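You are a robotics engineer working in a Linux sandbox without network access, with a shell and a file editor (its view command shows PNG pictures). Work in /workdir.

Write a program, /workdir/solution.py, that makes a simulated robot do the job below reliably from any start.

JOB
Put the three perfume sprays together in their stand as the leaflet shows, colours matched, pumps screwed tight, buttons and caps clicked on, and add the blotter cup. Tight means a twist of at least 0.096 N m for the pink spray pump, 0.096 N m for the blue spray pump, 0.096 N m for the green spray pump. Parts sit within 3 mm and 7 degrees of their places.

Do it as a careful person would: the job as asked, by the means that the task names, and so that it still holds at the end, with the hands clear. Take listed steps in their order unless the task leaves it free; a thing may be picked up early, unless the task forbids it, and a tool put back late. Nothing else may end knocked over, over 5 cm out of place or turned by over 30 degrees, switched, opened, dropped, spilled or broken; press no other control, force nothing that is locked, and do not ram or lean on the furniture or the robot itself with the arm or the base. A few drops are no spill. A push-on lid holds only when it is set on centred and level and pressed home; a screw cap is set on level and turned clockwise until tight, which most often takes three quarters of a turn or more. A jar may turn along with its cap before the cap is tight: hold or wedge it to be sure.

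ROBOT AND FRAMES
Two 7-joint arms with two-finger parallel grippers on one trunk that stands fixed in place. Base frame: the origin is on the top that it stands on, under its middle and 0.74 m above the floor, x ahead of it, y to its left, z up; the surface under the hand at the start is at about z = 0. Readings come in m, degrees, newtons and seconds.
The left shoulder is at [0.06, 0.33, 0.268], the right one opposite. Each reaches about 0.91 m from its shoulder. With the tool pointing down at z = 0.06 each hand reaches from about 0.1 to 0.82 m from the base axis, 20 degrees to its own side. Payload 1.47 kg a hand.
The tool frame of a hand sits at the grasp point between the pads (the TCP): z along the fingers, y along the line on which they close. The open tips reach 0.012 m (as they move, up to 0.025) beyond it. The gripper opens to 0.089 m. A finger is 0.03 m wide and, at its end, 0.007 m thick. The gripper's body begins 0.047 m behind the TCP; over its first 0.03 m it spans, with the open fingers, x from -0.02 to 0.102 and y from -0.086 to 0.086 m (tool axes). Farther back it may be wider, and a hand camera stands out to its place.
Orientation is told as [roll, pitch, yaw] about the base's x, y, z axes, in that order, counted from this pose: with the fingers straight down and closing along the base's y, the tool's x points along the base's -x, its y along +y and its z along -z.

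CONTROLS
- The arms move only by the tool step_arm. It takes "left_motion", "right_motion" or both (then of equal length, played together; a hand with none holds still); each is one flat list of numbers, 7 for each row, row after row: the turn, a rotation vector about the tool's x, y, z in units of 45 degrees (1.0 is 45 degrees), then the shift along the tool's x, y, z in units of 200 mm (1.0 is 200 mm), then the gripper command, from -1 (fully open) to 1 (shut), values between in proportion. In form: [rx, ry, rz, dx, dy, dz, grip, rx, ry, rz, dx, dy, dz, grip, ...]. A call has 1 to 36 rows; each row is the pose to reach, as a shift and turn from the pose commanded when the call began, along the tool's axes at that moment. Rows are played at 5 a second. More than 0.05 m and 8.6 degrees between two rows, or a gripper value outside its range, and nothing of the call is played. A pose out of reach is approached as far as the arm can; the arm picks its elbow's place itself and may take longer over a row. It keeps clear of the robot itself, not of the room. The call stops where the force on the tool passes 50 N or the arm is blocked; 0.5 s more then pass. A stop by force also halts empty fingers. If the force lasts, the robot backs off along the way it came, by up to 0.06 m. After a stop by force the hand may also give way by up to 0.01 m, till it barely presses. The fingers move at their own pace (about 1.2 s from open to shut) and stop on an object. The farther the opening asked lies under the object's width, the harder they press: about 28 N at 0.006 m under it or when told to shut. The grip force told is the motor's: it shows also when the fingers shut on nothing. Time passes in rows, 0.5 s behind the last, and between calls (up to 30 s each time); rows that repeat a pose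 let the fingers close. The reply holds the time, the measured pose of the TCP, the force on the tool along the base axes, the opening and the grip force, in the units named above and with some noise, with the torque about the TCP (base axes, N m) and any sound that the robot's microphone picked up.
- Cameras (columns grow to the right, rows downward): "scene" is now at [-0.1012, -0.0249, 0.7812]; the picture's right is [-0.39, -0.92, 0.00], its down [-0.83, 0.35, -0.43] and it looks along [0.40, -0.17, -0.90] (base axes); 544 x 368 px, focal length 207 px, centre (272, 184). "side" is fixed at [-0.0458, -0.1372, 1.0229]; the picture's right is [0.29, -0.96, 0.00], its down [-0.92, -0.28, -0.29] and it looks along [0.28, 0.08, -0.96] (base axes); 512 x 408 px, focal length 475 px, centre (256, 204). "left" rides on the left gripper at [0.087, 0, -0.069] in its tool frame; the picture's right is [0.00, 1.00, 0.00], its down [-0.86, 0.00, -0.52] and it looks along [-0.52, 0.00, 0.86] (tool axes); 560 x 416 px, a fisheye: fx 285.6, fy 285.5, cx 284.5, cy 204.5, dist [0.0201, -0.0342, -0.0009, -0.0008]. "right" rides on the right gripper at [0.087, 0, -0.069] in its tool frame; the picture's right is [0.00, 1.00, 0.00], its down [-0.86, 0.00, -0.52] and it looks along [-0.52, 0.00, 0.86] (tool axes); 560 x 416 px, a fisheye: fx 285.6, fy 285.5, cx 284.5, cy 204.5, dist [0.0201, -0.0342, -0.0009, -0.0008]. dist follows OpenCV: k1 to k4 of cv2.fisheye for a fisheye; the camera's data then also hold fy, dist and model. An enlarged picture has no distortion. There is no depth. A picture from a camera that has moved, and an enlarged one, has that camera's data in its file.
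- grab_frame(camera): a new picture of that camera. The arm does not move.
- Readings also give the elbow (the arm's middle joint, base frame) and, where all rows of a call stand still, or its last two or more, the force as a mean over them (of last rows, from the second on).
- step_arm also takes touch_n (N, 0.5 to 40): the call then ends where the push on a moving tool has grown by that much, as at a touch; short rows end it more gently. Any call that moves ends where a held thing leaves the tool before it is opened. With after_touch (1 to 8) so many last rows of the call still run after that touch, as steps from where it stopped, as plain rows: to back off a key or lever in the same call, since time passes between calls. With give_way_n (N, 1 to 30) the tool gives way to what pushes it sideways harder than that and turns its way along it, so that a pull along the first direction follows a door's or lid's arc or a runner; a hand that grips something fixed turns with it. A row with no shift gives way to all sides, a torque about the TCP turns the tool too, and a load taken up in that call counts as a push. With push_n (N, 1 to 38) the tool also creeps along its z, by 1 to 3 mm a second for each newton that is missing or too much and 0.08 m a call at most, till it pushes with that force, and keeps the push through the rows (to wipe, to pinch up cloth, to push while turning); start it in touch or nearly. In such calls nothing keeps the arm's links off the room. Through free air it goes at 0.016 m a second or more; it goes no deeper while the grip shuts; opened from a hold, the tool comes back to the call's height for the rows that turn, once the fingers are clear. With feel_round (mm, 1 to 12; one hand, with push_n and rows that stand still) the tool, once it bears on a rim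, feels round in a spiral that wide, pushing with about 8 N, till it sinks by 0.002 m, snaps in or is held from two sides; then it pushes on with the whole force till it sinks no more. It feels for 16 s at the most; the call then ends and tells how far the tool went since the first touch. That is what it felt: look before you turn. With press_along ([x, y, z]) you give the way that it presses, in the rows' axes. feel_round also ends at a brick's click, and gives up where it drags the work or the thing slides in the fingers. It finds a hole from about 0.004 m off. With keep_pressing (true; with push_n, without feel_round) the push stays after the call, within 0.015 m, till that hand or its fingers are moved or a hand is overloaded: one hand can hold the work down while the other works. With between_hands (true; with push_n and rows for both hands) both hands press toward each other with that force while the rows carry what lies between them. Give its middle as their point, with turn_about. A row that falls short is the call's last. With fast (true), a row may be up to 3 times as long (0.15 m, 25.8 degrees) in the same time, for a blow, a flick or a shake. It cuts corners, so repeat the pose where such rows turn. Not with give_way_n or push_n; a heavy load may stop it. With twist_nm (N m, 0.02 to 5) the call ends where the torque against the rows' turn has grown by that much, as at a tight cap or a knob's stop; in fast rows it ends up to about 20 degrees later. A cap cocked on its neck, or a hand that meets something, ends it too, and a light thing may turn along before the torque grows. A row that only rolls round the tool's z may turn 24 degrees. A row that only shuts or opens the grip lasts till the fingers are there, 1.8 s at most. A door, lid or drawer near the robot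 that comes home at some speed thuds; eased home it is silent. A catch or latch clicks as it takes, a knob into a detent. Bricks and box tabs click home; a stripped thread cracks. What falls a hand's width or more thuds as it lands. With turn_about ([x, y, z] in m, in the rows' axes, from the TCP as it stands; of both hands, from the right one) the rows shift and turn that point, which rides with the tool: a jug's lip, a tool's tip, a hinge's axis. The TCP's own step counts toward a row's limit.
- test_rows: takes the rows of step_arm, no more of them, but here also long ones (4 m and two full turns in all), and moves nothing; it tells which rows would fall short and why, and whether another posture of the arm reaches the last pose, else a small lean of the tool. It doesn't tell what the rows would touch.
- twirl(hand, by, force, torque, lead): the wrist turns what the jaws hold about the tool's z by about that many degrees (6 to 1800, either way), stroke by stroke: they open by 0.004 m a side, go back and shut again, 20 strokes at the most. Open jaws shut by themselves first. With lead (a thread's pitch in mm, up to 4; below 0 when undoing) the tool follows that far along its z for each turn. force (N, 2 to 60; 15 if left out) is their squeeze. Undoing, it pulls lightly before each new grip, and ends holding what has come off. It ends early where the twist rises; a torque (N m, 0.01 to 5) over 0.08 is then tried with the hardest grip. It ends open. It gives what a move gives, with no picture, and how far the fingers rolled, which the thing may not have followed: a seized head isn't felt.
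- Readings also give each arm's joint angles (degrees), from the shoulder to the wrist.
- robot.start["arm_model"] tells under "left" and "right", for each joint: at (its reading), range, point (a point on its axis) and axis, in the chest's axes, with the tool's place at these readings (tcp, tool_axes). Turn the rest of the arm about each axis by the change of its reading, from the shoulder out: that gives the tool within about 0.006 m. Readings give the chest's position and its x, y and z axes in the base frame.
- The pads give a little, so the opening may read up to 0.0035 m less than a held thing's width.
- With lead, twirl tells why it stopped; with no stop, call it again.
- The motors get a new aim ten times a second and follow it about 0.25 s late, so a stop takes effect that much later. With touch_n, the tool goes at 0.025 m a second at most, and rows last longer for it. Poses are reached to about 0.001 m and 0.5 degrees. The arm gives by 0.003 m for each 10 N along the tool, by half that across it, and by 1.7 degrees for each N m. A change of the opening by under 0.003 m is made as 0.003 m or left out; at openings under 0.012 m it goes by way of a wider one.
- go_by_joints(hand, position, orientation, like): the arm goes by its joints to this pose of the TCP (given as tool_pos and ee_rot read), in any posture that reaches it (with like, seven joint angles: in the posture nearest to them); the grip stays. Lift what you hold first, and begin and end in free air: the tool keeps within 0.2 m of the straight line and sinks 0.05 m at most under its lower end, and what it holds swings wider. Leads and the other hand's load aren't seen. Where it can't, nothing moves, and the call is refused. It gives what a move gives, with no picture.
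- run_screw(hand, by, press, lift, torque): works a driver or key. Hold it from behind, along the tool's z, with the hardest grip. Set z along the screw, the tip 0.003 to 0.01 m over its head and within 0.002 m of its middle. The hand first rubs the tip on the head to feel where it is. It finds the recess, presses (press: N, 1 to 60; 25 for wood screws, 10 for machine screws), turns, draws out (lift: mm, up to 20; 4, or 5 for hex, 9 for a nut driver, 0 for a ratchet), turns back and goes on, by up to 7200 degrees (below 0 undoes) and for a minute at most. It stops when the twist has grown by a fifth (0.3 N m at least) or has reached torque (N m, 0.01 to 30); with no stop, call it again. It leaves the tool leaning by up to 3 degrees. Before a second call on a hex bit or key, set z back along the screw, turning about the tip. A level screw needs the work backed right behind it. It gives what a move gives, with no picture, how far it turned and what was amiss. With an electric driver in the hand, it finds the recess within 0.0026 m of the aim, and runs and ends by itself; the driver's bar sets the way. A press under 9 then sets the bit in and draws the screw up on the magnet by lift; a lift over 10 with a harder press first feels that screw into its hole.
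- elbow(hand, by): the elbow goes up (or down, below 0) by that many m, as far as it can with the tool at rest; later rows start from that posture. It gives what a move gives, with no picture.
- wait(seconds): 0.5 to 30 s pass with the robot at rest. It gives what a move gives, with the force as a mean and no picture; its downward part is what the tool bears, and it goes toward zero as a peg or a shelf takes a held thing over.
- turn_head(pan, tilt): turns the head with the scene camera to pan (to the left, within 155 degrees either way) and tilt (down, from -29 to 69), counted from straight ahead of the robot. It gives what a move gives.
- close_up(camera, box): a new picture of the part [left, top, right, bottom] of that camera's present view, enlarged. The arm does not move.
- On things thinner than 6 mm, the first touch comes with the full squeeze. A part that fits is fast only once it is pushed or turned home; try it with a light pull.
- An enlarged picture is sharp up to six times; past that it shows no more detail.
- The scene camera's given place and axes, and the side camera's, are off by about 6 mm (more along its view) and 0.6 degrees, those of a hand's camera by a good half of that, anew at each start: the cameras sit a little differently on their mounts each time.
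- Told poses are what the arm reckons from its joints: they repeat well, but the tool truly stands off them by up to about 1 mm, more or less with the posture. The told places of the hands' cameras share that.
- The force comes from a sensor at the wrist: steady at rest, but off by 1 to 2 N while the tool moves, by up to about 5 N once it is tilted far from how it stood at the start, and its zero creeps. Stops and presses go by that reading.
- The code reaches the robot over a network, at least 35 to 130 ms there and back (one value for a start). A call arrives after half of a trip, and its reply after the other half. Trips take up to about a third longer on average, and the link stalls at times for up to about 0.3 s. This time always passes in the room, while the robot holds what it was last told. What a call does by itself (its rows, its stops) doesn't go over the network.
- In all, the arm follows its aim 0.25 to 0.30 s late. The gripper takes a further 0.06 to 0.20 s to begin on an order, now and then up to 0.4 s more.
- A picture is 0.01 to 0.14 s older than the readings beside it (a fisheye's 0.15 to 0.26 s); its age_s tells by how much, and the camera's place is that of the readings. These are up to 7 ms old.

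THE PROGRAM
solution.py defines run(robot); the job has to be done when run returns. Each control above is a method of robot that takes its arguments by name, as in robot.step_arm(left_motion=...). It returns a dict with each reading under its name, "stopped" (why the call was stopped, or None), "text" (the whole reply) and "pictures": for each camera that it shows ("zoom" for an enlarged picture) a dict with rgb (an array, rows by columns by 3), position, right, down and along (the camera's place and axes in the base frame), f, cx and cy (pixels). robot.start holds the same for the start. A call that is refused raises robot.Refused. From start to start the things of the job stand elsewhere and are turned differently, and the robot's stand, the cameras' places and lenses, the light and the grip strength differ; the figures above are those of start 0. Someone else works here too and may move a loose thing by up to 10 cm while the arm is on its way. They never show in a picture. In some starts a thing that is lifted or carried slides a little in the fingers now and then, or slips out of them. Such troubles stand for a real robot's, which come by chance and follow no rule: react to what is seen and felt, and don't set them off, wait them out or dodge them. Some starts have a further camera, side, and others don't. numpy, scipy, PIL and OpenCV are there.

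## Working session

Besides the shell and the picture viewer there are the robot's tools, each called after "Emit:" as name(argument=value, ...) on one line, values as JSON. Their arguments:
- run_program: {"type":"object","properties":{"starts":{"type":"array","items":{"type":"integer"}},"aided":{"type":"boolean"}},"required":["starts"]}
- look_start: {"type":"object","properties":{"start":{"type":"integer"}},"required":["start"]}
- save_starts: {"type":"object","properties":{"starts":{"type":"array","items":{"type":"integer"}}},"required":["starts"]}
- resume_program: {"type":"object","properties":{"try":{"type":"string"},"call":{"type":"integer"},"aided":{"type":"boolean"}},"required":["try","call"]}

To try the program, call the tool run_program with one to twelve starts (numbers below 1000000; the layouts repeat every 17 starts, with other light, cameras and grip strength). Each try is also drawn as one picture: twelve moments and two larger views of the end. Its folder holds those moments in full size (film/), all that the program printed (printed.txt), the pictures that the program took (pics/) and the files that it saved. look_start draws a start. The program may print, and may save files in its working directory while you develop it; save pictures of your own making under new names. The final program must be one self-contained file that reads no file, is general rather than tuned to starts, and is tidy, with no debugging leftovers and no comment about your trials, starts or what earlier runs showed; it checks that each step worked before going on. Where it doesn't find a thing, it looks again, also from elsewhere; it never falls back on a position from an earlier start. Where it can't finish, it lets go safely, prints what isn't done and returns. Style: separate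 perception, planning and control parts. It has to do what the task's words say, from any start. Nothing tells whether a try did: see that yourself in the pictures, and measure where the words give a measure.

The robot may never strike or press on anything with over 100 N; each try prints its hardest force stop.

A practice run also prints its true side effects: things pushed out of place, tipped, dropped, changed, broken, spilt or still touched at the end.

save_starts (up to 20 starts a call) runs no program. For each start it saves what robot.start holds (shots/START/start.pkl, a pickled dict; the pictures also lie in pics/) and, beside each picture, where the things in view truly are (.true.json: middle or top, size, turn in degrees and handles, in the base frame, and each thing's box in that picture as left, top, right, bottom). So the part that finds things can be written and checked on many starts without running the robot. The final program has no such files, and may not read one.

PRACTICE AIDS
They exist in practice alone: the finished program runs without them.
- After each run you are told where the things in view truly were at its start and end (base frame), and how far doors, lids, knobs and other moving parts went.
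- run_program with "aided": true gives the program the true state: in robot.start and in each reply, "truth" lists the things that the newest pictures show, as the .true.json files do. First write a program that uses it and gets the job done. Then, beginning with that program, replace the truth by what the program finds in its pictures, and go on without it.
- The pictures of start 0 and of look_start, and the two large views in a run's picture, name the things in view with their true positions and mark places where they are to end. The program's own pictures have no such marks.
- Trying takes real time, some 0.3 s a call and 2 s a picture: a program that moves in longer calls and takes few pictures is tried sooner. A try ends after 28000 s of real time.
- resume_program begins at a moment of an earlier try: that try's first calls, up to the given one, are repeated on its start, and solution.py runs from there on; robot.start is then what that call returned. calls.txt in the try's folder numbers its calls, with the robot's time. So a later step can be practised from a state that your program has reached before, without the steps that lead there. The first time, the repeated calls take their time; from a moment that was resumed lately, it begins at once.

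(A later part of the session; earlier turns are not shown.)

```bash
cd /workdir && cat src/70_arm.py src/75_crew.py src/90_job.py
```

```text
# ----------------------------------------------------------------------------
# Control: one arm with its gripper and camera
# ----------------------------------------------------------------------------

class Trouble(Exception):
    """A step did not go as planned. The message tells what was seen."""


class Blocked(Trouble):
    """An arm did not get to where it was sent."""


class Dropped(Trouble):
    """A part has left the fingers."""


class Link:
    """Calls the robot, and keeps its latest readings and what it heard."""

    def __init__(self, robot):
        self.robot = robot
        self.readings = robot.start
        self.sounds = []

    def call(self, control, **arguments):
        try:
            reply = getattr(self.robot, control)(**arguments)
        except self.robot.Refused as refusal:
            raise Blocked(f"{control} was refused: {refusal}") from refusal
        if "left_tool_pos" in reply:
            self.readings = reply
        self.sounds += [line for line in reply["text"].splitlines() if line.startswith("heard")]
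        return reply

    def clicked(self):
        return any("snap" in sound or "click" in sound for sound in self.sounds)


class Arm:
    ROWS_PER_CALL = 20
    GIVE = 0.0005      # metres by which the arm yields to each newton
    OUTWARD = 0.42     # a push downward also drives the hand away from the shoulder, by this share

    def __init__(self, link, hand):
        self.link, self.hand = link, hand
        self.chain = Chain(link.robot.start, hand)
        self.lens = link.robot.start["pictures"][hand]
        self.aim = self.pose
        self.asked_opening = self.opening
        self.told_mounts = [inverse(self.pose) @ camera_pose(self.lens)]
        self.mount = self.told_mounts[0]
        self.table_tone = None

    def read(self, name):
        return np.array(self.link.readings[f"{self.hand}_{name}"], float)

    @property
    def pose(self):
        axes = Rotation.from_euler("xyz", self.read("ee_rot"), degrees=True).as_matrix()
        return frame(axes @ FINGERS_DOWN, self.read("tool_pos"))

    @property
    def joints(self):
        return np.radians(self.read("joint angles"))

    @property
    def opening(self):
        return float(self.read("grip_width"))

    @property
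    def force(self):
        return self.read("mean force" if f"{self.hand}_mean force" in self.link.readings else "ft_force")

    def rows(self, poses):
        steps = inverse(self.aim) @ np.array(poses)
        turns = Rotation.from_matrix(steps[:, :3, :3]).as_rotvec(degrees=True)
        for before, after in zip(turns, turns[1:]):
            if np.linalg.norm(after - before) > 180:
                after -= 360 * unit(after)
        rows = np.column_stack([turns / 45, steps[:, :3, 3] / 0.2,
                                np.full(len(poses), np.clip(1 - 2 * self.asked_opening / FULL_OPENING, -1, 1))])
        return {f"{self.hand}_motion": rows.ravel().tolist()}

    def play(self, poses, **guards):
        """Send the poses as rows. Returns why the robot stopped short, or None."""
        for first in range(0, len(poses), self.ROWS_PER_CALL):
            batch = poses[first:first + self.ROWS_PER_CALL]
            stopped = self.link.call("step_arm", **self.rows(batch), **guards)["stopped"]
            self.aim = self.pose if stopped else batch[-1]
            if stopped and "left the tool" in stopped:
                raise Dropped(f"the part slipped out of the {self.hand} hand")
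            if stopped:
                return stopped
        return None

    def move(self, *poses, stride=0.04, slack=0.004):
        """Go through free air, and come to rest at the last pose, or within the slack of it."""
        stopped = self.play(subdivide([self.aim, *poses], stride, 8) + [poses[-1]] * 2)
        distance, angle = gap_between(self.pose, poses[-1])
        self.aim = blend(self.aim, self.pose, 1.0 if distance > 0.004 or angle > 2.5 else 0.5)
        if stopped or distance > slack or angle > 625 * slack:
            raise Blocked(f"the {self.hand} arm fell short of a pose ({stopped or 'no stop was told'})")

    def settle(self, pose):
        """Go to a pose close by, and correct till it is met closely."""
        for _ in range(3):
            self.move(pose, stride=0.01)
            distance, angle = gap_between(self.pose, pose)
            if distance < 0.0006 and angle < 0.6:
                return

    def feel(self, pose, newtons, stride=0.005):
        """Go slowly toward the pose. Returns whether something was touched on the way."""
        stopped = self.play(subdivide([self.aim, pose], stride, 4) + [pose] * 2, touch_n=newtons)
        if stopped and "force on the tool changed" not in stopped:
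            raise Blocked(f"the {self.hand} arm was stopped: {stopped}")
        return bool(stopped)

    def push(self, newtons, floor, until=lambda: False):
        """Push straight down with up to this force, the TCP going no lower than floor, then ease off."""
        start = self.pose[:3, 3]
        inward = unit((self.chain.shoulder - start) * (1, 1, 0))
        self.play([self.aim] * 2)
        zero, force, correction, hardest = self.force, np.zeros(3), np.zeros(3), 0.0
        for _ in range(40):
            sink = np.clip((newtons - force[2]) * self.GIVE * 1.2, 0.001, 0.0025)
            step = correction - sink * Z + inward * sink * self.OUTWARD * (force[2] > 1 or newtons > 15)
            stopped = self.play([shifted(self.aim, step)] * 3)
            force = self.force - zero
            hardest = max(hardest, force[2])
            if stopped or hardest >= newtons or self.pose[2, 3] <= floor or until():
                break
            drift = (self.pose[:3, 3] - start) * (0.7 if newtons > 15 else 0)
            correction = (0.7 * self.GIVE * force - drift) * (1, 1, 0)
        reached = self.pose
        self.play([blend(self.aim, reached, share) for share in (0.35, 0.7, 1, 1, 1)])
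        return hardest

    def grip(self, opening):
        self.asked_opening = opening
        self.play([self.aim] * 2)
        return self.opening

    def reaches(self, route, *last):
        """The robot's own word on whether it can follow the route and go on to the last poses."""
        poses = [route[k] for k in np.unique(np.linspace(0, len(route) - 1, 32).round().astype(int))] + list(last)
        return "every row is in reach" in self.link.call("test_rows", **self.rows(poses))["text"]

    def take_posture(self, pose, joints=None):
        """Go to the pose with the joints near the given ones, or with the elbow plainly up."""
        joints = self.chain.solve([pose])[0][0] if joints is None else joints
        angles = Rotation.from_matrix(pose[:3, :3] @ FINGERS_DOWN).as_euler("xyz", degrees=True)
        stopped = self.link.call("go_by_joints", hand=self.hand, position=pose[:3, 3].tolist(),
                                 orientation=angles.tolist(), like=np.degrees(joints).tolist())["stopped"]
        self.aim = self.pose
        if stopped:
            raise Blocked(f"the {self.hand} arm was stopped: {stopped}")

    def twirl(self, degrees, torque):
        """Screw in what lies between the fingers. Returns whether the torque was reached."""
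        reply = self.link.call("twirl", hand=self.hand, by=degrees, force=20, torque=torque, lead=THREAD_PITCH * 1000)
        self.aim, self.asked_opening = self.pose, self.opening
        return "rose to the torque" in (reply["stopped"] or "")

    def look(self, point=None, radius=None):
        """A close-up of a ball round the point, or with no point the widest square picture."""
        middle, half = np.array([self.lens["cx"], self.lens["cy"]]), np.inf
        size = np.array(self.lens["rgb"].shape[1::-1])
        if point is not None:
            local = transform(inverse(self.pose @ self.mount), point)
            middle = middle + self.lens["f"] * np.radians(angle_between(local, Z)) * unit(local[:2])
            half = self.lens["f"] * radius / np.linalg.norm(local)
        half = np.clip(half, 45, size.min() / 2)
        middle = np.clip(middle, half, size - half)
        box = np.concatenate([middle - half, middle + half]).round().astype(int).tolist()
        picture = self.link.call("close_up", camera=self.hand, box=box)["pictures"]["zoom"]
        self.told_mounts.append(inverse(self.pose) @ camera_pose(picture))
        told = np.median(self.told_mounts, axis=0)
        tool = camera_pose(picture) @ inverse(frame(nearest_axes(told[:3, :3]), told[:3, 3]))
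        return View(picture, self.hand, tool, self.mount, self.opening, self.table_tone)

    def calibrate(self):
        """Find the camera's true place from its view of the fingers. Returns whether that worked."""
        self.table_tone = self.table_tone or self.look().table
        views = []
        for opening in (0.085, 0.05, 0.02):
            self.grip(opening)
            views.append(self.look(transform(self.pose, 0.01 * Z), 0.016 + opening / 2))
        mount, agreement = fit_mount(views, self.told_mounts[-1])
        self.grip(0.0)
        if agreement > 0.4:
            self.mount = mount
        return agreement > 0.4


# ----------------------------------------------------------------------------
# Control: moving about and looking for things
# ----------------------------------------------------------------------------

class Crew:
    """Both arms and what they know of the table. One arm works while the other waits aside."""

    def __init__(self, robot):
        self.link = Link(robot)
        self.arms = {hand: Arm(self.link, hand) for hand in HANDS}
        self.world = World([arm.chain.shoulder for arm in self.arms.values()])
        self.held = {}

    def route(self, arm, goal):
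        held = self.held.get(arm.hand)
        openings = (arm.opening, arm.opening if held else arm.asked_opening)
        return plan_route(self.world, arm.chain, arm.joints, arm.aim, goal, openings, held)[0]

    def first_out_of_reach(self, arm, holds):
        """The first of the holds that the robot says it can't get to, taking them one after the other; or None."""
        poses, joints = [arm.aim], arm.joints
        for hold in holds:
            above = shifted(hold.tool, hold.loaded[-1] + 0.04 * Z)
            route, joints = plan_route(self.world, arm.chain, joints, poses[-1], above, (hold.opening,))
            poses += route
            if not arm.reaches(poses, shifted(hold.tool, hold.empty[-1]), hold.tool):
                return hold
        return None

    def travel(self, arm, goal):
        """Take the hand to the goal over everything that stands between."""
        poses = self.route(arm, goal)
        if not arm.reaches(poses):
            self.unwind(arm)
            poses = self.route(arm, goal)
            if not arm.reaches(poses):
                raise Blocked(f"the {arm.hand} arm can't reach a pose")
        arm.move(*poses, slack=0.012)
        if gap_between(arm.pose, goal)[0] > 0.003:
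            arm.move(goal)

    def unwind(self, arm):
        """Bring the arm into its plain posture, high up and far from the wall. Returns whether it had to move."""
        plain = shifted(station_pose(arm.chain, 0, 0.28, 0), 0.06 * Z)
        distance, angle = gap_between(arm.pose, plain)
        if distance < 0.01 and angle < 5:
            return False
        arm.move(*self.route(arm, frame(arm.aim[:3, :3], plain[:3, 3])), slack=0.08)
        arm.take_posture(plain)
        return True

    def park(self, arm):
        aside = station_pose(arm.chain, *PARKING)
        if gap_between(arm.pose, aside)[0] > 0.02:
            self.travel(arm, aside)
        if arm.joints[0] < 0:
            with contextlib.suppress(Blocked):
                arm.take_posture(aside, TUCKED)

    def make_way_for(self, arm):
        """Park the other arm, and make this one ready if it is parked."""
        for other in self.arms.values():
            if other is not arm:
                self.park(other)
        if gap_between(arm.pose, station_pose(arm.chain, *PARKING))[0] < 0.02 and arm.joints[0] > 0:
            arm.take_posture(arm.aim)

    def prepare(self):
        """Raise both hands, and find out how their cameras sit."""
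        for arm in self.arms.values():
            arm.move(shifted(arm.pose, (CRUISE - arm.pose[2, 3]) * Z))
        for arm in self.arms.values():
            self.make_way_for(arm)
            for station in STATIONS[:3]:
                self.travel(arm, station_pose(arm.chain, *station))
                if arm.calibrate():
                    break

    def sweep(self, stops):
        """A wide view from each (arm, pose)."""
        views = []
        for arm, pose in stops:
            self.make_way_for(arm)
            self.travel(arm, pose)
            if arm.opening > 0.005:
                arm.grip(0.0)
            views.append(arm.look())
        return views

    def zoom(self, stops, views, targets):
        """Go back to the stops that showed each (points, count) best. Returns each target's close-ups."""
        chosen = [best_views(views, points, self.world.others(), count) for points, count in targets]
        close_ups = [[] for _ in targets]
        for (arm, pose), view in reversed(list(zip(stops, views))):
            wanted = [k for k, best in enumerate(chosen) if view in best]
            if wanted:
                self.make_way_for(arm)
                self.travel(arm, pose)
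            for k in wanted:
                close_ups[k].append(arm.look(targets[k][0].mean(axis=0), 0.075))
        return close_ups

    def survey(self, wanted, stops, area, propped=False):
        """Look for the wanted parts, and for stand and holder while they are not known. Returns the views."""
        world, views = self.world, self.sweep(stops)
        slabs = [] if world.pockets else [find_slab(kind, views, world.fixtures) for kind in ("stand", "holder")]
        slabs = [world.put(slab) for slab in slabs if slab]
        spots = find_spots(sorted({part.solids[0].paint for part in wanted}), views, area, world.others())
        ball = lattice(0.012, 0.012, 3) + 0.02 * Z
        targets = [(place + ball, 4) for _, place in spots]
        targets += [(transform(slab.pose, [(x * along, y * 0.039, 0.014) for along in (0.03, 0.06, 0.09)]), 3)
                    for slab in slabs for x in (-1, 1) for y in (-1, 1)]
        close_ups = self.zoom(stops, views, targets)
        for k, slab in enumerate(slabs):
            near = sum(close_ups[len(spots) + 4 * k:][:4], [])
            slab = world.put(slab.at(fit_slab(slab, near, world.others(), 0.003).pose))
            reading = slab.kind == "stand" and read_strips(slab, near, world.others(slab.name))
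            if reading:
                world.put(reading[0])
                world.pockets = reading[1]
        sightings = [sighting for (paint, place), near in zip(spots, close_ups) if len(near) > 1
                     for sighting in sight_parts([part for part in wanted if part.solids[0].paint == paint],
                                                 place, near, world.others(), propped)]
        for part in choose_parts(sightings, world.others()):
            world.put(part)
        return views + sum(close_ups, [])

    def map_table(self, views):
        """Make the views agree with each other, then measure all things again and map the rest."""
        world = self.world
        for arm in self.arms.values():
            own = [view for view in views if view.hand == arm.hand]
            arm.mount = refine_mount(own, arm.mount, list(world.things.values()), world.others())
            for view in own:
                view.set_mount(arm.mount)
        for thing in list(world.things.values()):
            slab = thing.kind in ("stand", "holder")
            points = transform(thing.pose, thing.vertices[::4])
            near = [view for view in views if view.shows(points).any()] if slab else best_views(
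                views, points, world.others(thing.name), 6)
            fit = fit_slab(thing, near, world.others(), 0.003) if slab else fit_part(thing, near, world.others(), 0.003, 5)
            world.put(thing.at(fit.pose))
        world.clutter = Clutter.carve(views, world.others())
        world.back = find_far_edge(views)

    def stations(self, turned=0, near=None):
        """Every station of both arms, or those near a place. turned (degrees) gives other ones."""
        stops = [(arm, station_pose(arm.chain, azimuth + turned * (azimuth < 60), radius))
                 for arm in reversed(self.arms.values()) for azimuth, radius in STATIONS]
        if near is None:
            return stops
        nearest = np.argsort([np.linalg.norm(pose[:3, 3] - near) for _, pose in stops])
        return [stops[k] for k in sorted(nearest[:6])]


# ----------------------------------------------------------------------------
# The job
# ----------------------------------------------------------------------------

class Job:
    TRIES = 16     # steps with one part before it is given up
    PLANS = 30     # plans for one step that the robot may turn down

    def __init__(self, robot):
        self.crew = Crew(robot)
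        self.world = self.crew.world
        self.planner = Planner(self.world, {hand: arm.chain for hand, arm in self.crew.arms.items()})
        self.handler = Handler(self.crew)
        self.grip = None         # on the part that was picked last
        self.done = set()

    @property
    def arm(self):
        return self.crew.arms[self.planner.busy_hand]

    def missing(self):
        return [part for part in kit_parts() if part.name not in self.world]

    def take_stock(self):
        self.crew.prepare()
        views = []
        for turned in (0, 12, -12):
            if self.missing() or not self.world.pockets:
                with contextlib.suppress(Blocked):
                    views += self.crew.survey(self.missing(), self.crew.stations(turned), WORK_AREA)
        if not self.world.pockets:
            raise Missing("the stand with its coloured strips is nowhere to be seen")
        self.crew.map_table(views)

    def vetted(self, make_plan, holds_of):
        """The best plan that the robot says it can follow."""
        for _ in range(self.PLANS):
            plan = make_plan()
            if not plan:
                break
            self.planner.busy_hand = plan.hand
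            self.crew.make_way_for(self.arm)
            doubtful = self.crew.first_out_of_reach(self.arm, holds_of(plan))
            if doubtful and self.crew.unwind(self.arm):
                self.arm.grip(0.0)
                doubtful = self.crew.first_out_of_reach(self.arm, holds_of(plan))
            if not doubtful:
                return plan
            self.planner.vetoes[plan.hand].append(doubtful.tool)
        raise Stuck("no safe way to do the next step was found")

    def hover_over(self, part):
        """Go to a part that should sit on its seat. Returns it as seen, and the hold for working on it."""
        hold = self.vetted(lambda: self.planner.visit(part), lambda visit: [visit.hold]).hold
        return self.handler.hover_over(self.arm, part, hold)

    def carry(self, part):
        """Take the part to its seat, or make a move toward that. Returns whether it clicked on."""
        transfer = self.vetted(lambda: self.planner.transfer(part), lambda plan: [plan.pick, plan.place])
        part, self.grip = self.world[transfer.goal.name], transfer.grip
        self.handler.pick(self.arm, part, transfer)
        if not is_on_seat(self.world, transfer.goal):
            self.planner.set_downs[part.name] += 1
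            self.handler.set_down(self.arm, transfer.goal, transfer.place)
            return False
        clicked = self.handler.insert(self.arm, transfer.goal, transfer.place)
        self.handler.inspect(self.arm, self.world[part.name])
        return clicked

    def fasten(self, part):
        """Screw or press on a part that sits on its seat."""
        part, hold = self.hover_over(part)
        felt = (self.handler.screw if part.kind == "pump" else self.handler.press)(self.arm, part, hold)
        self.handler.inspect(self.arm, part)
        if not felt:
            raise Trouble(f"the {part.name} was not felt to go home")

    def look_on_seat(self, model):
        """Look for a part on its seat, from two sides if need be."""
        for _ in range(2):
            with contextlib.suppress(Mislaid):
                return self.hover_over(model.at(seat_pose(self.world, model, SEATS[model.kind].loose)))
            self.planner.vetoes[self.arm.hand].append(self.handler.heading_for.tool)

    def look_on_table(self, model, stops, area):
        views = self.crew.survey(self.missing(), stops, area, propped=True)
        if model.name in self.world:
            self.world.clutter = self.world.clutter.cleared_round(self.world[model.name], views, self.world.others())

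    def find_again(self, model):
        """Look for a part round where it was last, then everywhere. Its seat comes first if it was last above that."""
        last = self.world.last_seen.get(model.name)
        areas = [(self.crew.stations(near=last.centre), (last.centre - 0.2, last.centre + 0.2))] if last else []
        areas += [(self.crew.stations(turned), WORK_AREA) for turned in (12, -12)]
        searches = [functools.partial(self.look_on_table, model, *area) for area in areas]
        above_seat = last and np.hypot(*seat_offset(self.world, last)[:2]) < 0.03
        searches.insert(0 if above_seat else 2, functools.partial(self.look_on_seat, model))
        for search in searches:
            search()
            if model.name in self.world:
                return self.world[model.name]
        raise Missing(f"the {model.name} is nowhere to be seen")

    def find_stand_again(self):
        """Measure the stand afresh, and move along what sits in it."""
        world = self.world
        old, pockets = world["stand"], world.pockets
        seated = [thing for thing in world.others() if thing.kind in SEATS and is_on_seat(world, thing)]
        for thing in seated + [old]:
            world.forget(thing.name)
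        world.pockets = {}
        for stops in (self.crew.stations(near=old.centre), self.crew.stations(12)):
            if not world.pockets:
                self.crew.survey([], stops, WORK_AREA)
        if not world.pockets:
            world.pockets = pockets
            world.put(old)
        for part in seated:
            world.put(part.at(world["stand"].pose @ inverse(old.pose) @ part.pose))

    def put_down(self):
        """Set what the hand holds down in an open place."""
        arm = self.arm
        held = self.crew.held[arm.hand]
        plan = self.planner.put_down(arm.hand, held.at(arm.pose @ held.pose), self.grip)
        if not plan:
            raise Trouble(f"no place to set the {held.name} down was found")
        self.handler.set_down(arm, *plan)

    def start_afresh(self, model):
        """Forget what the arms could not reach and where the part and its neighbours were, and straighten the arm."""
        self.planner.forgive()
        for part in [model] + (loose_near(self.world, self.world[model.name], 0.08) if model.name in self.world else []):
            self.world.forget(part.name)
        self.crew.unwind(self.arm)

    def recover(self, trouble, model):
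        print(f"Trouble: {trouble}.")
        if isinstance(trouble, (Blocked, Mislaid)) and self.handler.heading_for:
            self.planner.vetoes[self.arm.hand].append(self.handler.heading_for.tool)
        self.handler.heading_for = None
        if isinstance(trouble, Dropped) and self.crew.held:
            lost = self.crew.held.pop(self.arm.hand)
            self.world.last_seen[lost.name] = lost.at(self.arm.pose @ lost.pose)
        self.handler.retreat(self.arm)
        if self.crew.held:
            self.put_down()
        if isinstance(trouble, Mislaid):
            if trouble.thing.kind == "stand" or trouble.thing.name in self.done:
                self.find_stand_again()
            else:
                self.world.forget(trouble.thing.name)
        if isinstance(trouble, Stuck):
            self.start_afresh(model)

    def advance(self, model):
        """Take the next step with one part. Returns whether the part is fitted."""
        part = self.world[model.name] if model.name in self.world else self.find_again(model)
        if not is_on_seat(self.world, part):
            if not self.carry(part):
                return False
        elif SEATS[part.kind].loose:
            self.fasten(part)
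        if seat_offset(self.world, self.world[part.name])[2] > SEATS[part.kind].home + 0.0032:
            raise Mislaid(self.world["stand"], f"the {part.name} is seen to stand too high")
        self.world.put(part.at(seat_pose(self.world, part, SEATS[part.kind].home)))
        return True

    def fit(self, model):
        """Take step after step with one part, and set right what goes wrong."""
        trouble, dead_ends = None, 0
        for _ in range(self.TRIES):
            try:
                if trouble:
                    self.recover(trouble, model)
                trouble = None
                if self.advance(model):
                    self.done.add(model.name)
                    return
            except Trouble as latest:
                trouble, dead_ends = latest, dead_ends + isinstance(latest, Stuck)
                if isinstance(trouble, Missing) or dead_ends > 2:
                    raise
        raise Stuck(f"the {model.name} could not be fitted in {self.TRIES} steps")

    def do(self):
        self.take_stock()
        for model in kit_parts():
            if model.name not in self.done:
                self.planner.forgive()
                self.fit(model)

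    def leave(self):
        """Set down what is still held, and take both hands clear."""
        with contextlib.suppress(Trouble):
            self.handler.retreat(self.arm)
        with contextlib.suppress(Trouble):
            if self.crew.held:
                self.put_down()
        for arm in self.crew.arms.values():
            with contextlib.suppress(Trouble):
                self.crew.park(arm)


def run(robot):
    job = Job(robot)
    try:
        job.do()
    except Trouble as trouble:
        print(f"Stopped: {trouble}.")
    finally:
        job.leave()
        undone = [part.name for part in kit_parts() if part.name not in job.done]
        print("Not done: " + ", ".join(undone) if undone else "All parts are fitted.")
```

```bash
cd /workdir && cat dev/spy.py dev/hook.py dev/ov.sh; df -h . | tail -1; du -sh . ; ls
```

```text
# ---- dev spying (truth comparisons in aided runs) ----
_Arm_feel,_Arm_push=Arm.feel,Arm.push
_N={'marble perfume stand':'stand','pump holder':'holder','blotter cup':'cup'}
def _truth():
    for n,k,r in _L.log[::-1][:3]:
        if isinstance(r,dict) and r.get('truth'): return {_N.get(t['name'],t['name'].replace(' spray','').replace(' perfume','')):t for t in r['truth']}
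    return {}
def _mm(v): return str((np.asarray(v)*1000).round(1).tolist()).replace(' ','')
def _lev(arm):
    y=unit(arm.pose[:3,1]*(1,1,0)); return np.column_stack([np.cross(y,-Z),y,Z])
def _wrap(cls,name,after=None,before=None):
    f=getattr(cls,name)
    def g(s,*a,**k):
        if before: before(s,*a,**k)
        r=f(s,*a,**k)
        if after: after(r,s,*a,**k)
        return r
    setattr(cls,name,g)
def _desc(h): return f"c{h.cost:.1f} tilt{angle_between(h.tool[:3,2],-Z):.0f} cam{heading(h.tool[:3,0]):.0f} o{h.opening*1000:.0f} e{len(h.empty)} l{len(h.loaded)}"
def _tr(r,s,p):
    if not r: return
    g=r.grip; c=transform(inverse(g.pose),p.solids[0].centre)
    print('PLAN',p.name,r.hand,f"{r.cost:.1f} fam{g.family[0]}/{g.family[1]*15-165} w{g.width*1000:.0f} u{c[0]*1000:.0f} v{(fingertip(g.width)-c[2])*1000:.0f} to{r.goal.pose[:3,3].round(3)} |",_desc(r.pick),'|',_desc(r.place),'t',_L.log[-1][2].get('t'))
_wrap(Planner,'transfer',_tr)
_ft=fit_thing
def fit_thing(*a,**k):
    global _F
    r=_ft(*a,**k); _F=(globals().get('_F',[])+[r])[-3:]; return r
def _me(r,s,arm,thing,views,**k):
    t=_truth().get(thing.name)
    print('  meas',thing.name,f'a{_F[-2].agreement:.2f}/{_F[-2].samples}',t and _mm((r.centre-t['centre'])@_lev(arm)))
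_wrap(Handler,'measure',_me)
def _ch0(s,arm,*a,**k):
    global _B0
    _B0=s.crew.held[arm.hand]
def _ch(r,s,arm,*a,**k):
    h=s.crew.held[arm.hand]; t=_truth().get(h.name); L=_lev(arm); b=h.at(arm.pose@h.pose); o=h.at(arm.pose@_B0.pose)
    ch=gap_between(b.pose,o.pose)
    print('  hold',f'w{arm.opening*1000:.1f}',f'CHANGED {_mm((b.centre-o.centre)@L)} {ch[1]:.1f}' if ch[0]>1e-5 else '',t and f"truth-belief {_mm((t['centre']-b.centre)@L)} tilt {t.get('tilt',0)} vs {angle_between(b.axis,Z):.0f}")
_wrap(Handler,'check_hold',_ch,_ch0)
def _st(r,arm,tool):
    job=_J[0]; T=_truth(); h=job.crew.held.get(arm.hand)
    if not h: return
    t=T.get(h.name); sup=T.get(support_of(h))
    if t and sup and h.at(tool@h.pose).axis[2]>.9 and job.world['stand'].distance(tool[:3,3]*(1,1,0))<.01:
        c=np.array(sup['centre'])
        if sup is T.get('stand'):
            x=turn(Z,sup['yaw'])[:,0]; c=c+x*np.sign(x@job.world['stand'].pose[:3,0])*job.world.pockets.get(h.colour,CUP_POCKET)
        print('  AIM error',_mm(((t['centre']+tool[:3,3]-arm.pose[:3,3]-c)@_lev(arm))[:2]))
_wrap(Arm,'settle',None,lambda arm,tool:_st(None,arm,tool))
_J=[]
_wrap(Job,'__init__',lambda r,s,robot:_J.insert(0,s))
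def _fe(r,s,pose,n,stride=None):
    if r or stride: print('  feel',r,'short by',_mm((s.pose[:3,3]-pose[:3,3])@_lev(s)),'F',(s.force@_lev(s)).round(1))
_wrap(Arm,'feel',_fe)
_wrap(Arm,'push',lambda r,s,n,fl,*a: print('  push',n,round(r,1),'over floor',_mm(s.pose[2,3]-fl),*[x[7:] for x in s.link.sounds]))
_wrap(Arm,'twirl',lambda r,s,*a: print('  twirl',r,_L.log[-1][2]['text'].splitlines()[0][:150]))
def _in(r,s,arm,p):
    t=_truth().get(p.name); print('  insp',p.name,' '.join(f'{f.agreement:.2f}' for f in _F),_mm(seat_offset(s.world,r)-Z*SEATS[p.kind].home),t and f"err {_mm(r.centre-t['centre'])}")
_wrap(Handler,'inspect',_in)
_wrap(Crew,"first_out_of_reach",lambda r,s,arm,h: r and print("  VETO",[x is r for x in h],_L.log[-1][2]["text"].split("(")[-1][:70]))
_wrap(Planner,'visit',lambda r,s,p: r and print('VISIT',p.name,r.hand,_desc(r.hold)))
_wrap(Crew,'unwind',None,lambda s,arm: print('  UNWIND',arm.hand,_L.log[-1][2]['text'].splitlines()[0][:120]))
def _fa(r,s,m):
    t=[t for n,k,x in _L.log[-60:] if isinstance(x,dict) for t in x.get('truth') or [] if t['name'].replace(' spray','').replace(' perfume','').replace('blotter ','')==m.name]
    print('REFOUND',m.name,r.centre.round(3),r.axis.round(2),t and (t[-1]['centre'],t[-1].get('tilt')))
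_wrap(Job,'find_again',_fa)


# ---- dev logging ----
import pickle as _pk, time as _tm, traceback as _tb
def _light(r):
    if not isinstance(r, dict) or not r.get("pictures"): return r
    enc = lambda rgb: cv2.imencode(".jpg", np.asarray(rgb)[..., ::-1], [cv2.IMWRITE_JPEG_QUALITY, 93, cv2.IMWRITE_JPEG_SAMPLING_FACTOR, cv2.IMWRITE_JPEG_SAMPLING_FACTOR_444])[1].tobytes()
    return {**r, "pictures": {k: {**p, "rgb": enc(p["rgb"])} for k, p in r["pictures"].items()}}
class _Logged:
    def __init__(s, robot):
        s._r = robot; s.start = robot.start; s.Refused = robot.Refused; s.log = []; s.spent = {}; s.f = open("calls.pkl", "wb")
        s.add("start", {}, robot.start)
    def add(s, name, kw, r):
        _pk.dump((name, kw, _light(r)), s.f); s.f.flush()
        s.log.append((name, kw, {k: v for k, v in r.items() if k != "pictures"} if isinstance(r, dict) else r))
    def __getattr__(s, name):
        f = getattr(s._r, name)
        def call(**kw):
            t = _tm.time()
            try: r = f(**kw)
            except s.Refused as e:
                s.add(name, kw, str(e)); raise
            finally: s.spent[name] = s.spent.get(name, 0) + _tm.time() - t
            s.add(name, kw, r); return r
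        return call
def _state(job):
    w = job.world; pack = lambda d: {k: (p.kind, p.colour, p.pose) for k, p in d.items()}
    return dict(things=pack(w.things), last=pack(w.last_seen), held=pack(job.crew.held), pockets=w.pockets, back=w.back, heights=w.clutter.heights.astype(np.float16),
                arms={h: (a.mount, np.median(a.told_mounts, axis=0), a.table_tone, a.aim, a.asked_opening) for h, a in job.crew.arms.items()},
                done=set(job.done), busy=job.planner.busy_hand, set_downs=dict(job.planner.set_downs))
def _restore(job, s):
    w = job.world; unpack = lambda d: {k: Thing(*v) for k, v in d.items()}
    w.things, w.last_seen, w.pockets, w.back, w.clutter = unpack(s["things"]), unpack(s["last"]), s["pockets"], s["back"], Clutter(s["heights"].astype(float))
    job.crew.held.update(unpack(s["held"])); job.done = set(s["done"]); job.planner.busy_hand = s["busy"]; job.planner.set_downs.update(s["set_downs"])
    for h, a in job.crew.arms.items():
        a.mount, told, a.table_tone, a.aim, a.asked_opening = s["arms"][h]; a.told_mounts = [told] * 9
_advance = Job.advance
def _ckpt(job):
    import gzip
    with gzip.open("states.pkl.gz", "ab") as f: _pk.dump((len(_L.log) - 1, _state(job)), f)
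def _adv(job, model):
    _ckpt(job); return _advance(job, model)
Job.advance = _adv
_run = run
def run(robot):
    global _L, print
    _L = _Logged(robot); t = _tm.time()
    import builtins, resource
    print = lambda *a: builtins.print(f"[{len(_L.log)-1}]", *a, file=_out, flush=True)
    _out = open("dev.txt", "w")
    try:
        if "_RESUME" in globals():
            start, state = _RESUME; now = _L.start; _L.start = start
            job = Job(_L); job.crew.link.readings = now if "left_tool_pos" in now else _L.wait(seconds=0.5); _restore(job, state); job.take_stock = lambda: None
            globals().get("experiment", Job.do)(job)
        else: _run(_L)
    except Exception: print("CRASH", *_tb.format_exc().splitlines()[-7:])
    finally:
        print("real s", round(_tm.time() - t), "cpu", round(_tm.process_time()), "MB", resource.getrusage(0).ru_maxrss // 1000, {k: round(v) for k, v in _L.spent.items()}); _out.close()
for d in runs/$1_start*; do echo == $d; tail -3 $d/printed.txt; grep -E "Trouble|VETO|REFOUND|Stopped|real s|CHANGED|Not done|All parts" $d/dev.txt | cut -c1-130; done
/dev/vda        252G  4.1G   78G   5% /
2.7G	.
dev
pics
runs
shots
solution.py
src
start0
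```

```bash
cd /workdir && cat src/45_world.py src/50_kinematics.py src/55_route.py
```

```text
# ----------------------------------------------------------------------------
# Perception: what is known of the table
# ----------------------------------------------------------------------------

class Clutter:
    """Everything that has no model, as a height map and the distances to it."""

    LEVELS = np.concatenate([np.arange(0, 0.04, 0.004), np.arange(0.04, 0.1, 0.01), np.arange(0.1, 0.45, 0.019)])
    CHART = Chart(*WORK_AREA, 0.003)

    def __init__(self, heights=None):
        self.heights = np.full(self.CHART.size[::-1], TALLEST) if heights is None else heights
        beside = [cv2.distanceTransform((self.heights < max(z, 0.001)).astype(np.uint8), cv2.DIST_L2, cv2.DIST_MASK_PRECISE)
                  for z in self.LEVELS]
        beside = np.clip((np.array(beside) - 0.5) * self.CHART.cell, -0.001, 0.2) ** 2
        self.distances = np.sqrt([(beside[:k + 1] + np.float32((z - self.LEVELS[:k + 1, None, None]) ** 2)).min(axis=0)
                                  for k, z in enumerate(self.LEVELS)])

    @classmethod
    def carve(cls, views, known):
        """Whatever no view can see the table through, the known things aside, counts as taken."""
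        foreign, labels = 255, []
        for view in views:
            label = np.where(view.score("table") > 0.5, 1, foreign).astype(np.uint8)
            for thing in sorted(known, key=lambda thing: transform(thing.pose, thing.vertices)[:, 2].max()):
                top = transform(thing.pose, thing.vertices)[:, 2].max()
                view.paint_over(label, thing, 2 + int(np.searchsorted(cls.LEVELS, top)),
                                int(1.5 + 0.003 * view.f / np.linalg.norm(view.eye - thing.centre)))
            labels.append(np.where(view.score("table") > 0.5, 1, label) * view.unblocked)
        heights = np.zeros(cls.CHART.size[::-1])
        standing = np.ones(heights.shape, bool)
        for k, z in list(enumerate(cls.LEVELS))[1:]:
            seen = np.array([cls.CHART.warp(view, label, z, cv2.INTER_NEAREST) for view, label in zip(views, labels)])
            free, taken = ((seen > 0) & (seen <= k + 1)).sum(axis=0), (seen == foreign).sum(axis=0)
            if k == 1:
                standing = (taken > 3 * free + 0.3 * ((seen > 1).sum(axis=0) - taken)) | (seen == 0).all(axis=0)
                standing = ndimage.binary_opening(standing, np.ones((2, 2)))
            else:
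                standing &= taken >= 6 * free
            heights[standing] = min(cls.LEVELS[k + 1], TALLEST)
            if z > TALLEST:
                break
        return cls(ndimage.grey_closing(heights, 3))

    def cleared_round(self, part, views, known):
        """The map, less what newer views show to be free round a part."""
        near = np.linalg.norm((self.CHART.places() - part.centre)[..., :2], axis=-1) < part.radius + 0.04
        return Clutter(np.where(near, np.minimum(self.heights, self.carve(views, known).heights), self.heights))

    def distance(self, points):
        cells = (points[..., :2] - self.CHART.low) / self.CHART.cell
        levels = np.interp(points[..., 2], self.LEVELS, np.arange(len(self.LEVELS)))
        return ndimage.map_coordinates(self.distances, [levels, cells[..., 1], cells[..., 0]], order=1, mode="nearest")


class World:
    def __init__(self, shoulders):
        self.fixtures = robot_fixtures(shoulders)
        self.things, self.last_seen = {}, {}
        self.pockets = {}
        self.clutter = Clutter()
        self.back = WORK_AREA[1][0]      # x of the table's far edge, where the wall rises

    def __getitem__(self, name):
        return self.things[name]

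    def __contains__(self, name):
        return name in self.things

    def put(self, thing):
        self.things[thing.name] = thing
        return thing

    def forget(self, name):
        if name in self.things:
            self.last_seen[name] = self.things.pop(name)

    def others(self, *names):
        return [thing for thing in self.things.values() if thing.name not in names] + self.fixtures

    def clearance(self, points, ignored=(), reach=0.03):
        """Each point's distance to the nearest obstacle but the table, exact up to the reach."""
        flat = points.reshape(-1, 3)
        distances, things = np.minimum(self.clutter.distance(flat), self.back - flat[:, 0]), self.others(*ignored)
        centres = np.array([thing.centre for thing in things])
        radii = np.array([thing.radius for thing in things]) + reach
        nearby = 2 * centres @ flat.T - np.einsum("ij,ij->i", flat, flat) > ((centres ** 2).sum(axis=1) - radii ** 2)[:, None]
        for thing, near in zip(things, nearby):
            if near.any():
                distances[near] = np.minimum(distances[near], thing.distance(flat[near]))
        return distances.reshape(points.shape[:-1])


# ----------------------------------------------------------------------------
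# Planning: the arms' kinematics
# ----------------------------------------------------------------------------

class Chain:
    """One arm's joints (radians). Every method works on many postures at once."""

    LIMITS = np.radians([(-130, 130), (-75, 80), (-60, 60), (45, 170), (-150, 150), (-70, 135), (-155, 155)])

    def __init__(self, start, hand):
        model = start["arm_model"][hand]
        chest = frame(np.array(start["chest axes"]).T, start["chest position"])
        self.rest = np.radians(model["at"])
        self.points = transform(chest, model["point"])
        self.axes = unit(np.array(model["axis"]) @ chest[:3, :3].T)
        self.tool = chest @ frame(nearest_axes(np.transpose(model["tool_axes"])), model["tcp"])
        self.shoulder = self.points[1]
        self.sense = np.sign(self.axes[0, 2])

    def forward(self, joints):
        """Tool poses, and each joint's axis and a point on it."""
        spin, shift = np.tile(np.eye(3), (len(joints), 1, 1)), np.zeros((len(joints), 3))
        axes, points = [], []
        for axis, point, angle in zip(self.axes, self.points, (joints - self.rest).T[..., None, None]):
            axes.append(spin @ axis)
            points.append(spin @ point + shift)
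            cross = np.cross(np.eye(3), axis)
            spin = spin @ (np.eye(3) + np.sin(angle) * cross + (1 - np.cos(angle)) * (cross @ cross))
            shift = points[-1] - spin @ point
        poses = np.tile(np.eye(4), (len(joints), 1, 1))
        poses[:, :3, :3], poses[:, :3, 3] = spin, shift
        return poses @ self.tool, np.stack(axes, 1), np.stack(points, 1)

    def first_guess(self, goals):
        """Elbow up, arm turned toward the wrist, camera turned as the goal has it."""
        wrist = goals[:, :3, 3] - 0.2 * goals[:, :3, 2] - self.shoulder
        azimuth = heading(wrist.T)
        camera_side = goals[:, :3, 0] + goals[:, :3, 2] * (goals[:, 2, 0] / (1 - goals[:, 2, 2] + 1e-6))[:, None]
        joints = np.tile([0.0, -10, 0, 120, 0, 50, 0], (len(goals), 1))
        joints[:, 0] = self.sense * azimuth
        joints[:, 6] = -self.sense * wrap(heading(camera_side.T) - azimuth)
        return np.radians(joints)

    def solve(self, goals, guess=None, steps=30):
        """Postures for the goals, and which of them are reached."""
        goals = np.asarray(goals)
        joints = self.first_guess(goals) if guess is None else np.array(guess)
        for step in range(steps):
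            joints = np.clip(joints, *self.LIMITS.T)
            poses, axes, points = self.forward(joints)
            twist = Rotation.from_matrix(goals[:, :3, :3] @ poses[:, :3, :3].swapaxes(1, 2)).as_rotvec()
            error = np.hstack([goals[:, :3, 3] - poses[:, :3, 3], 0.3 * twist])
            slopes = np.concatenate([np.cross(axes, poses[:, None, :3, 3] - points), 0.3 * axes], axis=2)
            change = joints * (0, 0, -0.3 * (step < steps - 6), 0, 0, 0, 0)
            rest = error[..., None] - slopes.swapaxes(1, 2) @ change[..., None]
            change += (slopes @ np.linalg.solve(slopes.swapaxes(1, 2) @ slopes + 2e-4 * np.eye(6), rest))[..., 0]
            joints = joints + change * 0.5 / np.maximum(np.abs(change).max(axis=1, keepdims=True), 0.5)
        return joints, np.linalg.norm(error, axis=1) < 0.0005

    def links(self, joints):
        """Balls that cover wrist and forearm: centres and radii."""
        poses, axes, points = self.forward(joints)
        elbow, wrist = points[:, 3], points[:, 5]
        back = axes[:, 4] * np.sign(np.sum(axes[:, 4] * (elbow - wrist), axis=1, keepdims=True))
        centres = ([poses[:, :3, 3] - depth * poses[:, :3, 2] for depth in (0.2, 0.23, 0.26)]
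                   + [wrist + side * axes[:, 5] for side in (-0.025, 0.025)]
                   + [wrist + length * back for length in np.arange(1, 7) * 0.05])
        return np.stack(centres, axis=1), np.array([0.045] * 3 + [0.05] * 2 + [0.055] * 6)

    def strain(self, joints):
        """Grows as a posture nears the joints' limits."""
        room = np.degrees(np.minimum(joints - self.LIMITS[:, 0], self.LIMITS[:, 1] - joints))
        return (ramp(room, 25, 0) ** 2).sum(axis=1) + 0.2 * (joints[:, 4] ** 2 + 0.2 * joints[:, 6] ** 2)


# ----------------------------------------------------------------------------
# Planning: clearance and routes
# ----------------------------------------------------------------------------

CRUISE = 0.36
PLUMB_LIFT = 0.08    # a route goes straight up and comes straight down by at least this much
WALL_GAP = 0.04
STATIONS = ((-70, 0.26), (-42, 0.40), (-25, 0.24), (-15, 0.46), (20, 0.42), (30, 0.24), (70, 0.3))
PARKING = (50, 0.42, 0)
TUCKED = np.radians([25, -15, -75, 107, -15, 84, 0])    # parked, with the shoulder's bulge turned to the rear


def station_pose(chain, azimuth, radius, lean=20):
    """A place to look from. The azimuth counts outward, away from the other arm."""
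    azimuth *= np.sign(chain.shoulder[1])
    return frame(tool_axes(azimuth + 180, lean), chain.shoulder * (1, 1, 0) + turn(Z, azimuth) @ (radius, 0, CRUISE))


def carried(poses, points):
    """The points, given in a moving frame, at each of its poses."""
    poses = np.asarray(poses)
    return points @ poses[:, :3, :3].swapaxes(1, 2) + poses[:, None, :3, 3]


@functools.lru_cache(maxsize=None)
def finger_skin(*openings):
    """Points on the fingers, the closer together the nearer the tips."""
    return np.vstack([solid.skin(0.004 if k < 4 else 0.009)
                      for opening in openings for k, solid in enumerate(finger_solids(opening))])


BODY_SKIN = np.vstack([solid.skin(0.014) for solid in GRIPPER_BODY])


def body_clearance(world, tools, ignored=(), coarseness=1):
    """For each tool pose, the room round the gripper's body and camera, less an allowance."""
    points = carried(tools, BODY_SKIN[::coarseness])
    return np.minimum(world.clearance(points, ignored), points[..., 2]).min(axis=1) - 0.004


def own_clearance(world, tools, opening):
    """For each tool pose, the room left before the robot holds its fingers back from its own body."""
    balls = np.array([(0, side * y, z) for y, z in ((0.026 + 0.45 * opening, -0.045), (0.004 + 0.5 * opening, 0.012))
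                      for side in (-1, 1)])
    distances = np.min([fixture.distance(carried(tools, balls)) for fixture in world.fixtures], axis=0)
    return (distances - (0.042, 0.042, 0.022, 0.022)).min(axis=1)


def link_clearance(world, chain, joints, ignored=()):
    """For each posture, the room round wrist and forearm, less an allowance."""
    centres, radii = chain.links(joints)
    return (np.minimum(world.clearance(centres, ignored, 0.1), centres[..., 2]) - radii).min(axis=1) - 0.008


def raised(chain, pose, height, guess):
    """The pose lifted to this height, and the posture there. High up, a pose near it that is within reach will do."""
    lifted = shifted(pose, (height - pose[2, 3]) * Z)
    joints = np.clip(chain.solve([lifted], [guess])[0], *chain.LIMITS.T)
    nearest = chain.forward(joints)[0][0]
    return nearest if gap_between(nearest, lifted)[0] < height - pose[2, 3] - PLUMB_LIFT else lifted, joints[0]


def plan_route(world, chain, joints, start, goal, openings, held=None):
    """Poses that lead up, across (well off the wall) and down to the goal, and the posture there.

    held is the thing in the hand, placed in the tool's frame.
    """
    ignored = (held.name,) if held else ()
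    load = [transform(held.pose, solid.skin(0.01)) for solid in held.solids] if held else []
    skin = np.vstack([finger_skin(*np.round(openings, 2))[::3]] + load)
    levels = np.array([start[2, 3], np.clip(start[2, 3], goal[2, 3], goal[2, 3] + 0.06)])
    guesses = joints, chain.solve([goal])[0][0]
    for height in np.append(np.arange(levels.min(), CRUISE, 0.03), CRUISE):
        heights = np.maximum(levels, height)
        ends, (first, last) = zip(*[raised(chain, *end) for end in zip((start, goal), heights, guesses)])
        shares = np.linspace(0, 1, 2 + int(np.abs(last - first).max() / 0.1))[:, None]
        postures = first + shares * (last - first)
        across = chain.forward(postures)[0]
        across[:, 2, 3] = np.linspace(*heights, len(across))
        centres, radii = chain.links(postures)
        farthest = np.maximum(carried(across, np.vstack([skin, BODY_SKIN]))[..., 0].max(axis=1), (centres[..., 0] + radii).max(axis=1))
        across[:, 0, 3] -= np.maximum(farthest + WALL_GAP - world.back, 0)
        across[[0, -1]] = ends
        postures = chain.solve(across, postures, 8)[0]
        points = carried(across, skin)
        room = np.min([np.minimum(world.clearance(points, ignored), points[..., 2]).min(axis=1),
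                       body_clearance(world, across, ignored), link_clearance(world, chain, postures, ignored)], axis=0)
        if room.min() > 0.018 or (room.min() > 0.006 and room.min() >= min(room[0], room[-1]) - 0.001):
            break
    rise, fall = [shifted(pose, min(z - pose[2, 3], PLUMB_LIFT) * Z) for pose, z in zip((start, goal), heights)]
    return [rise, *across, fall, goal], last
```

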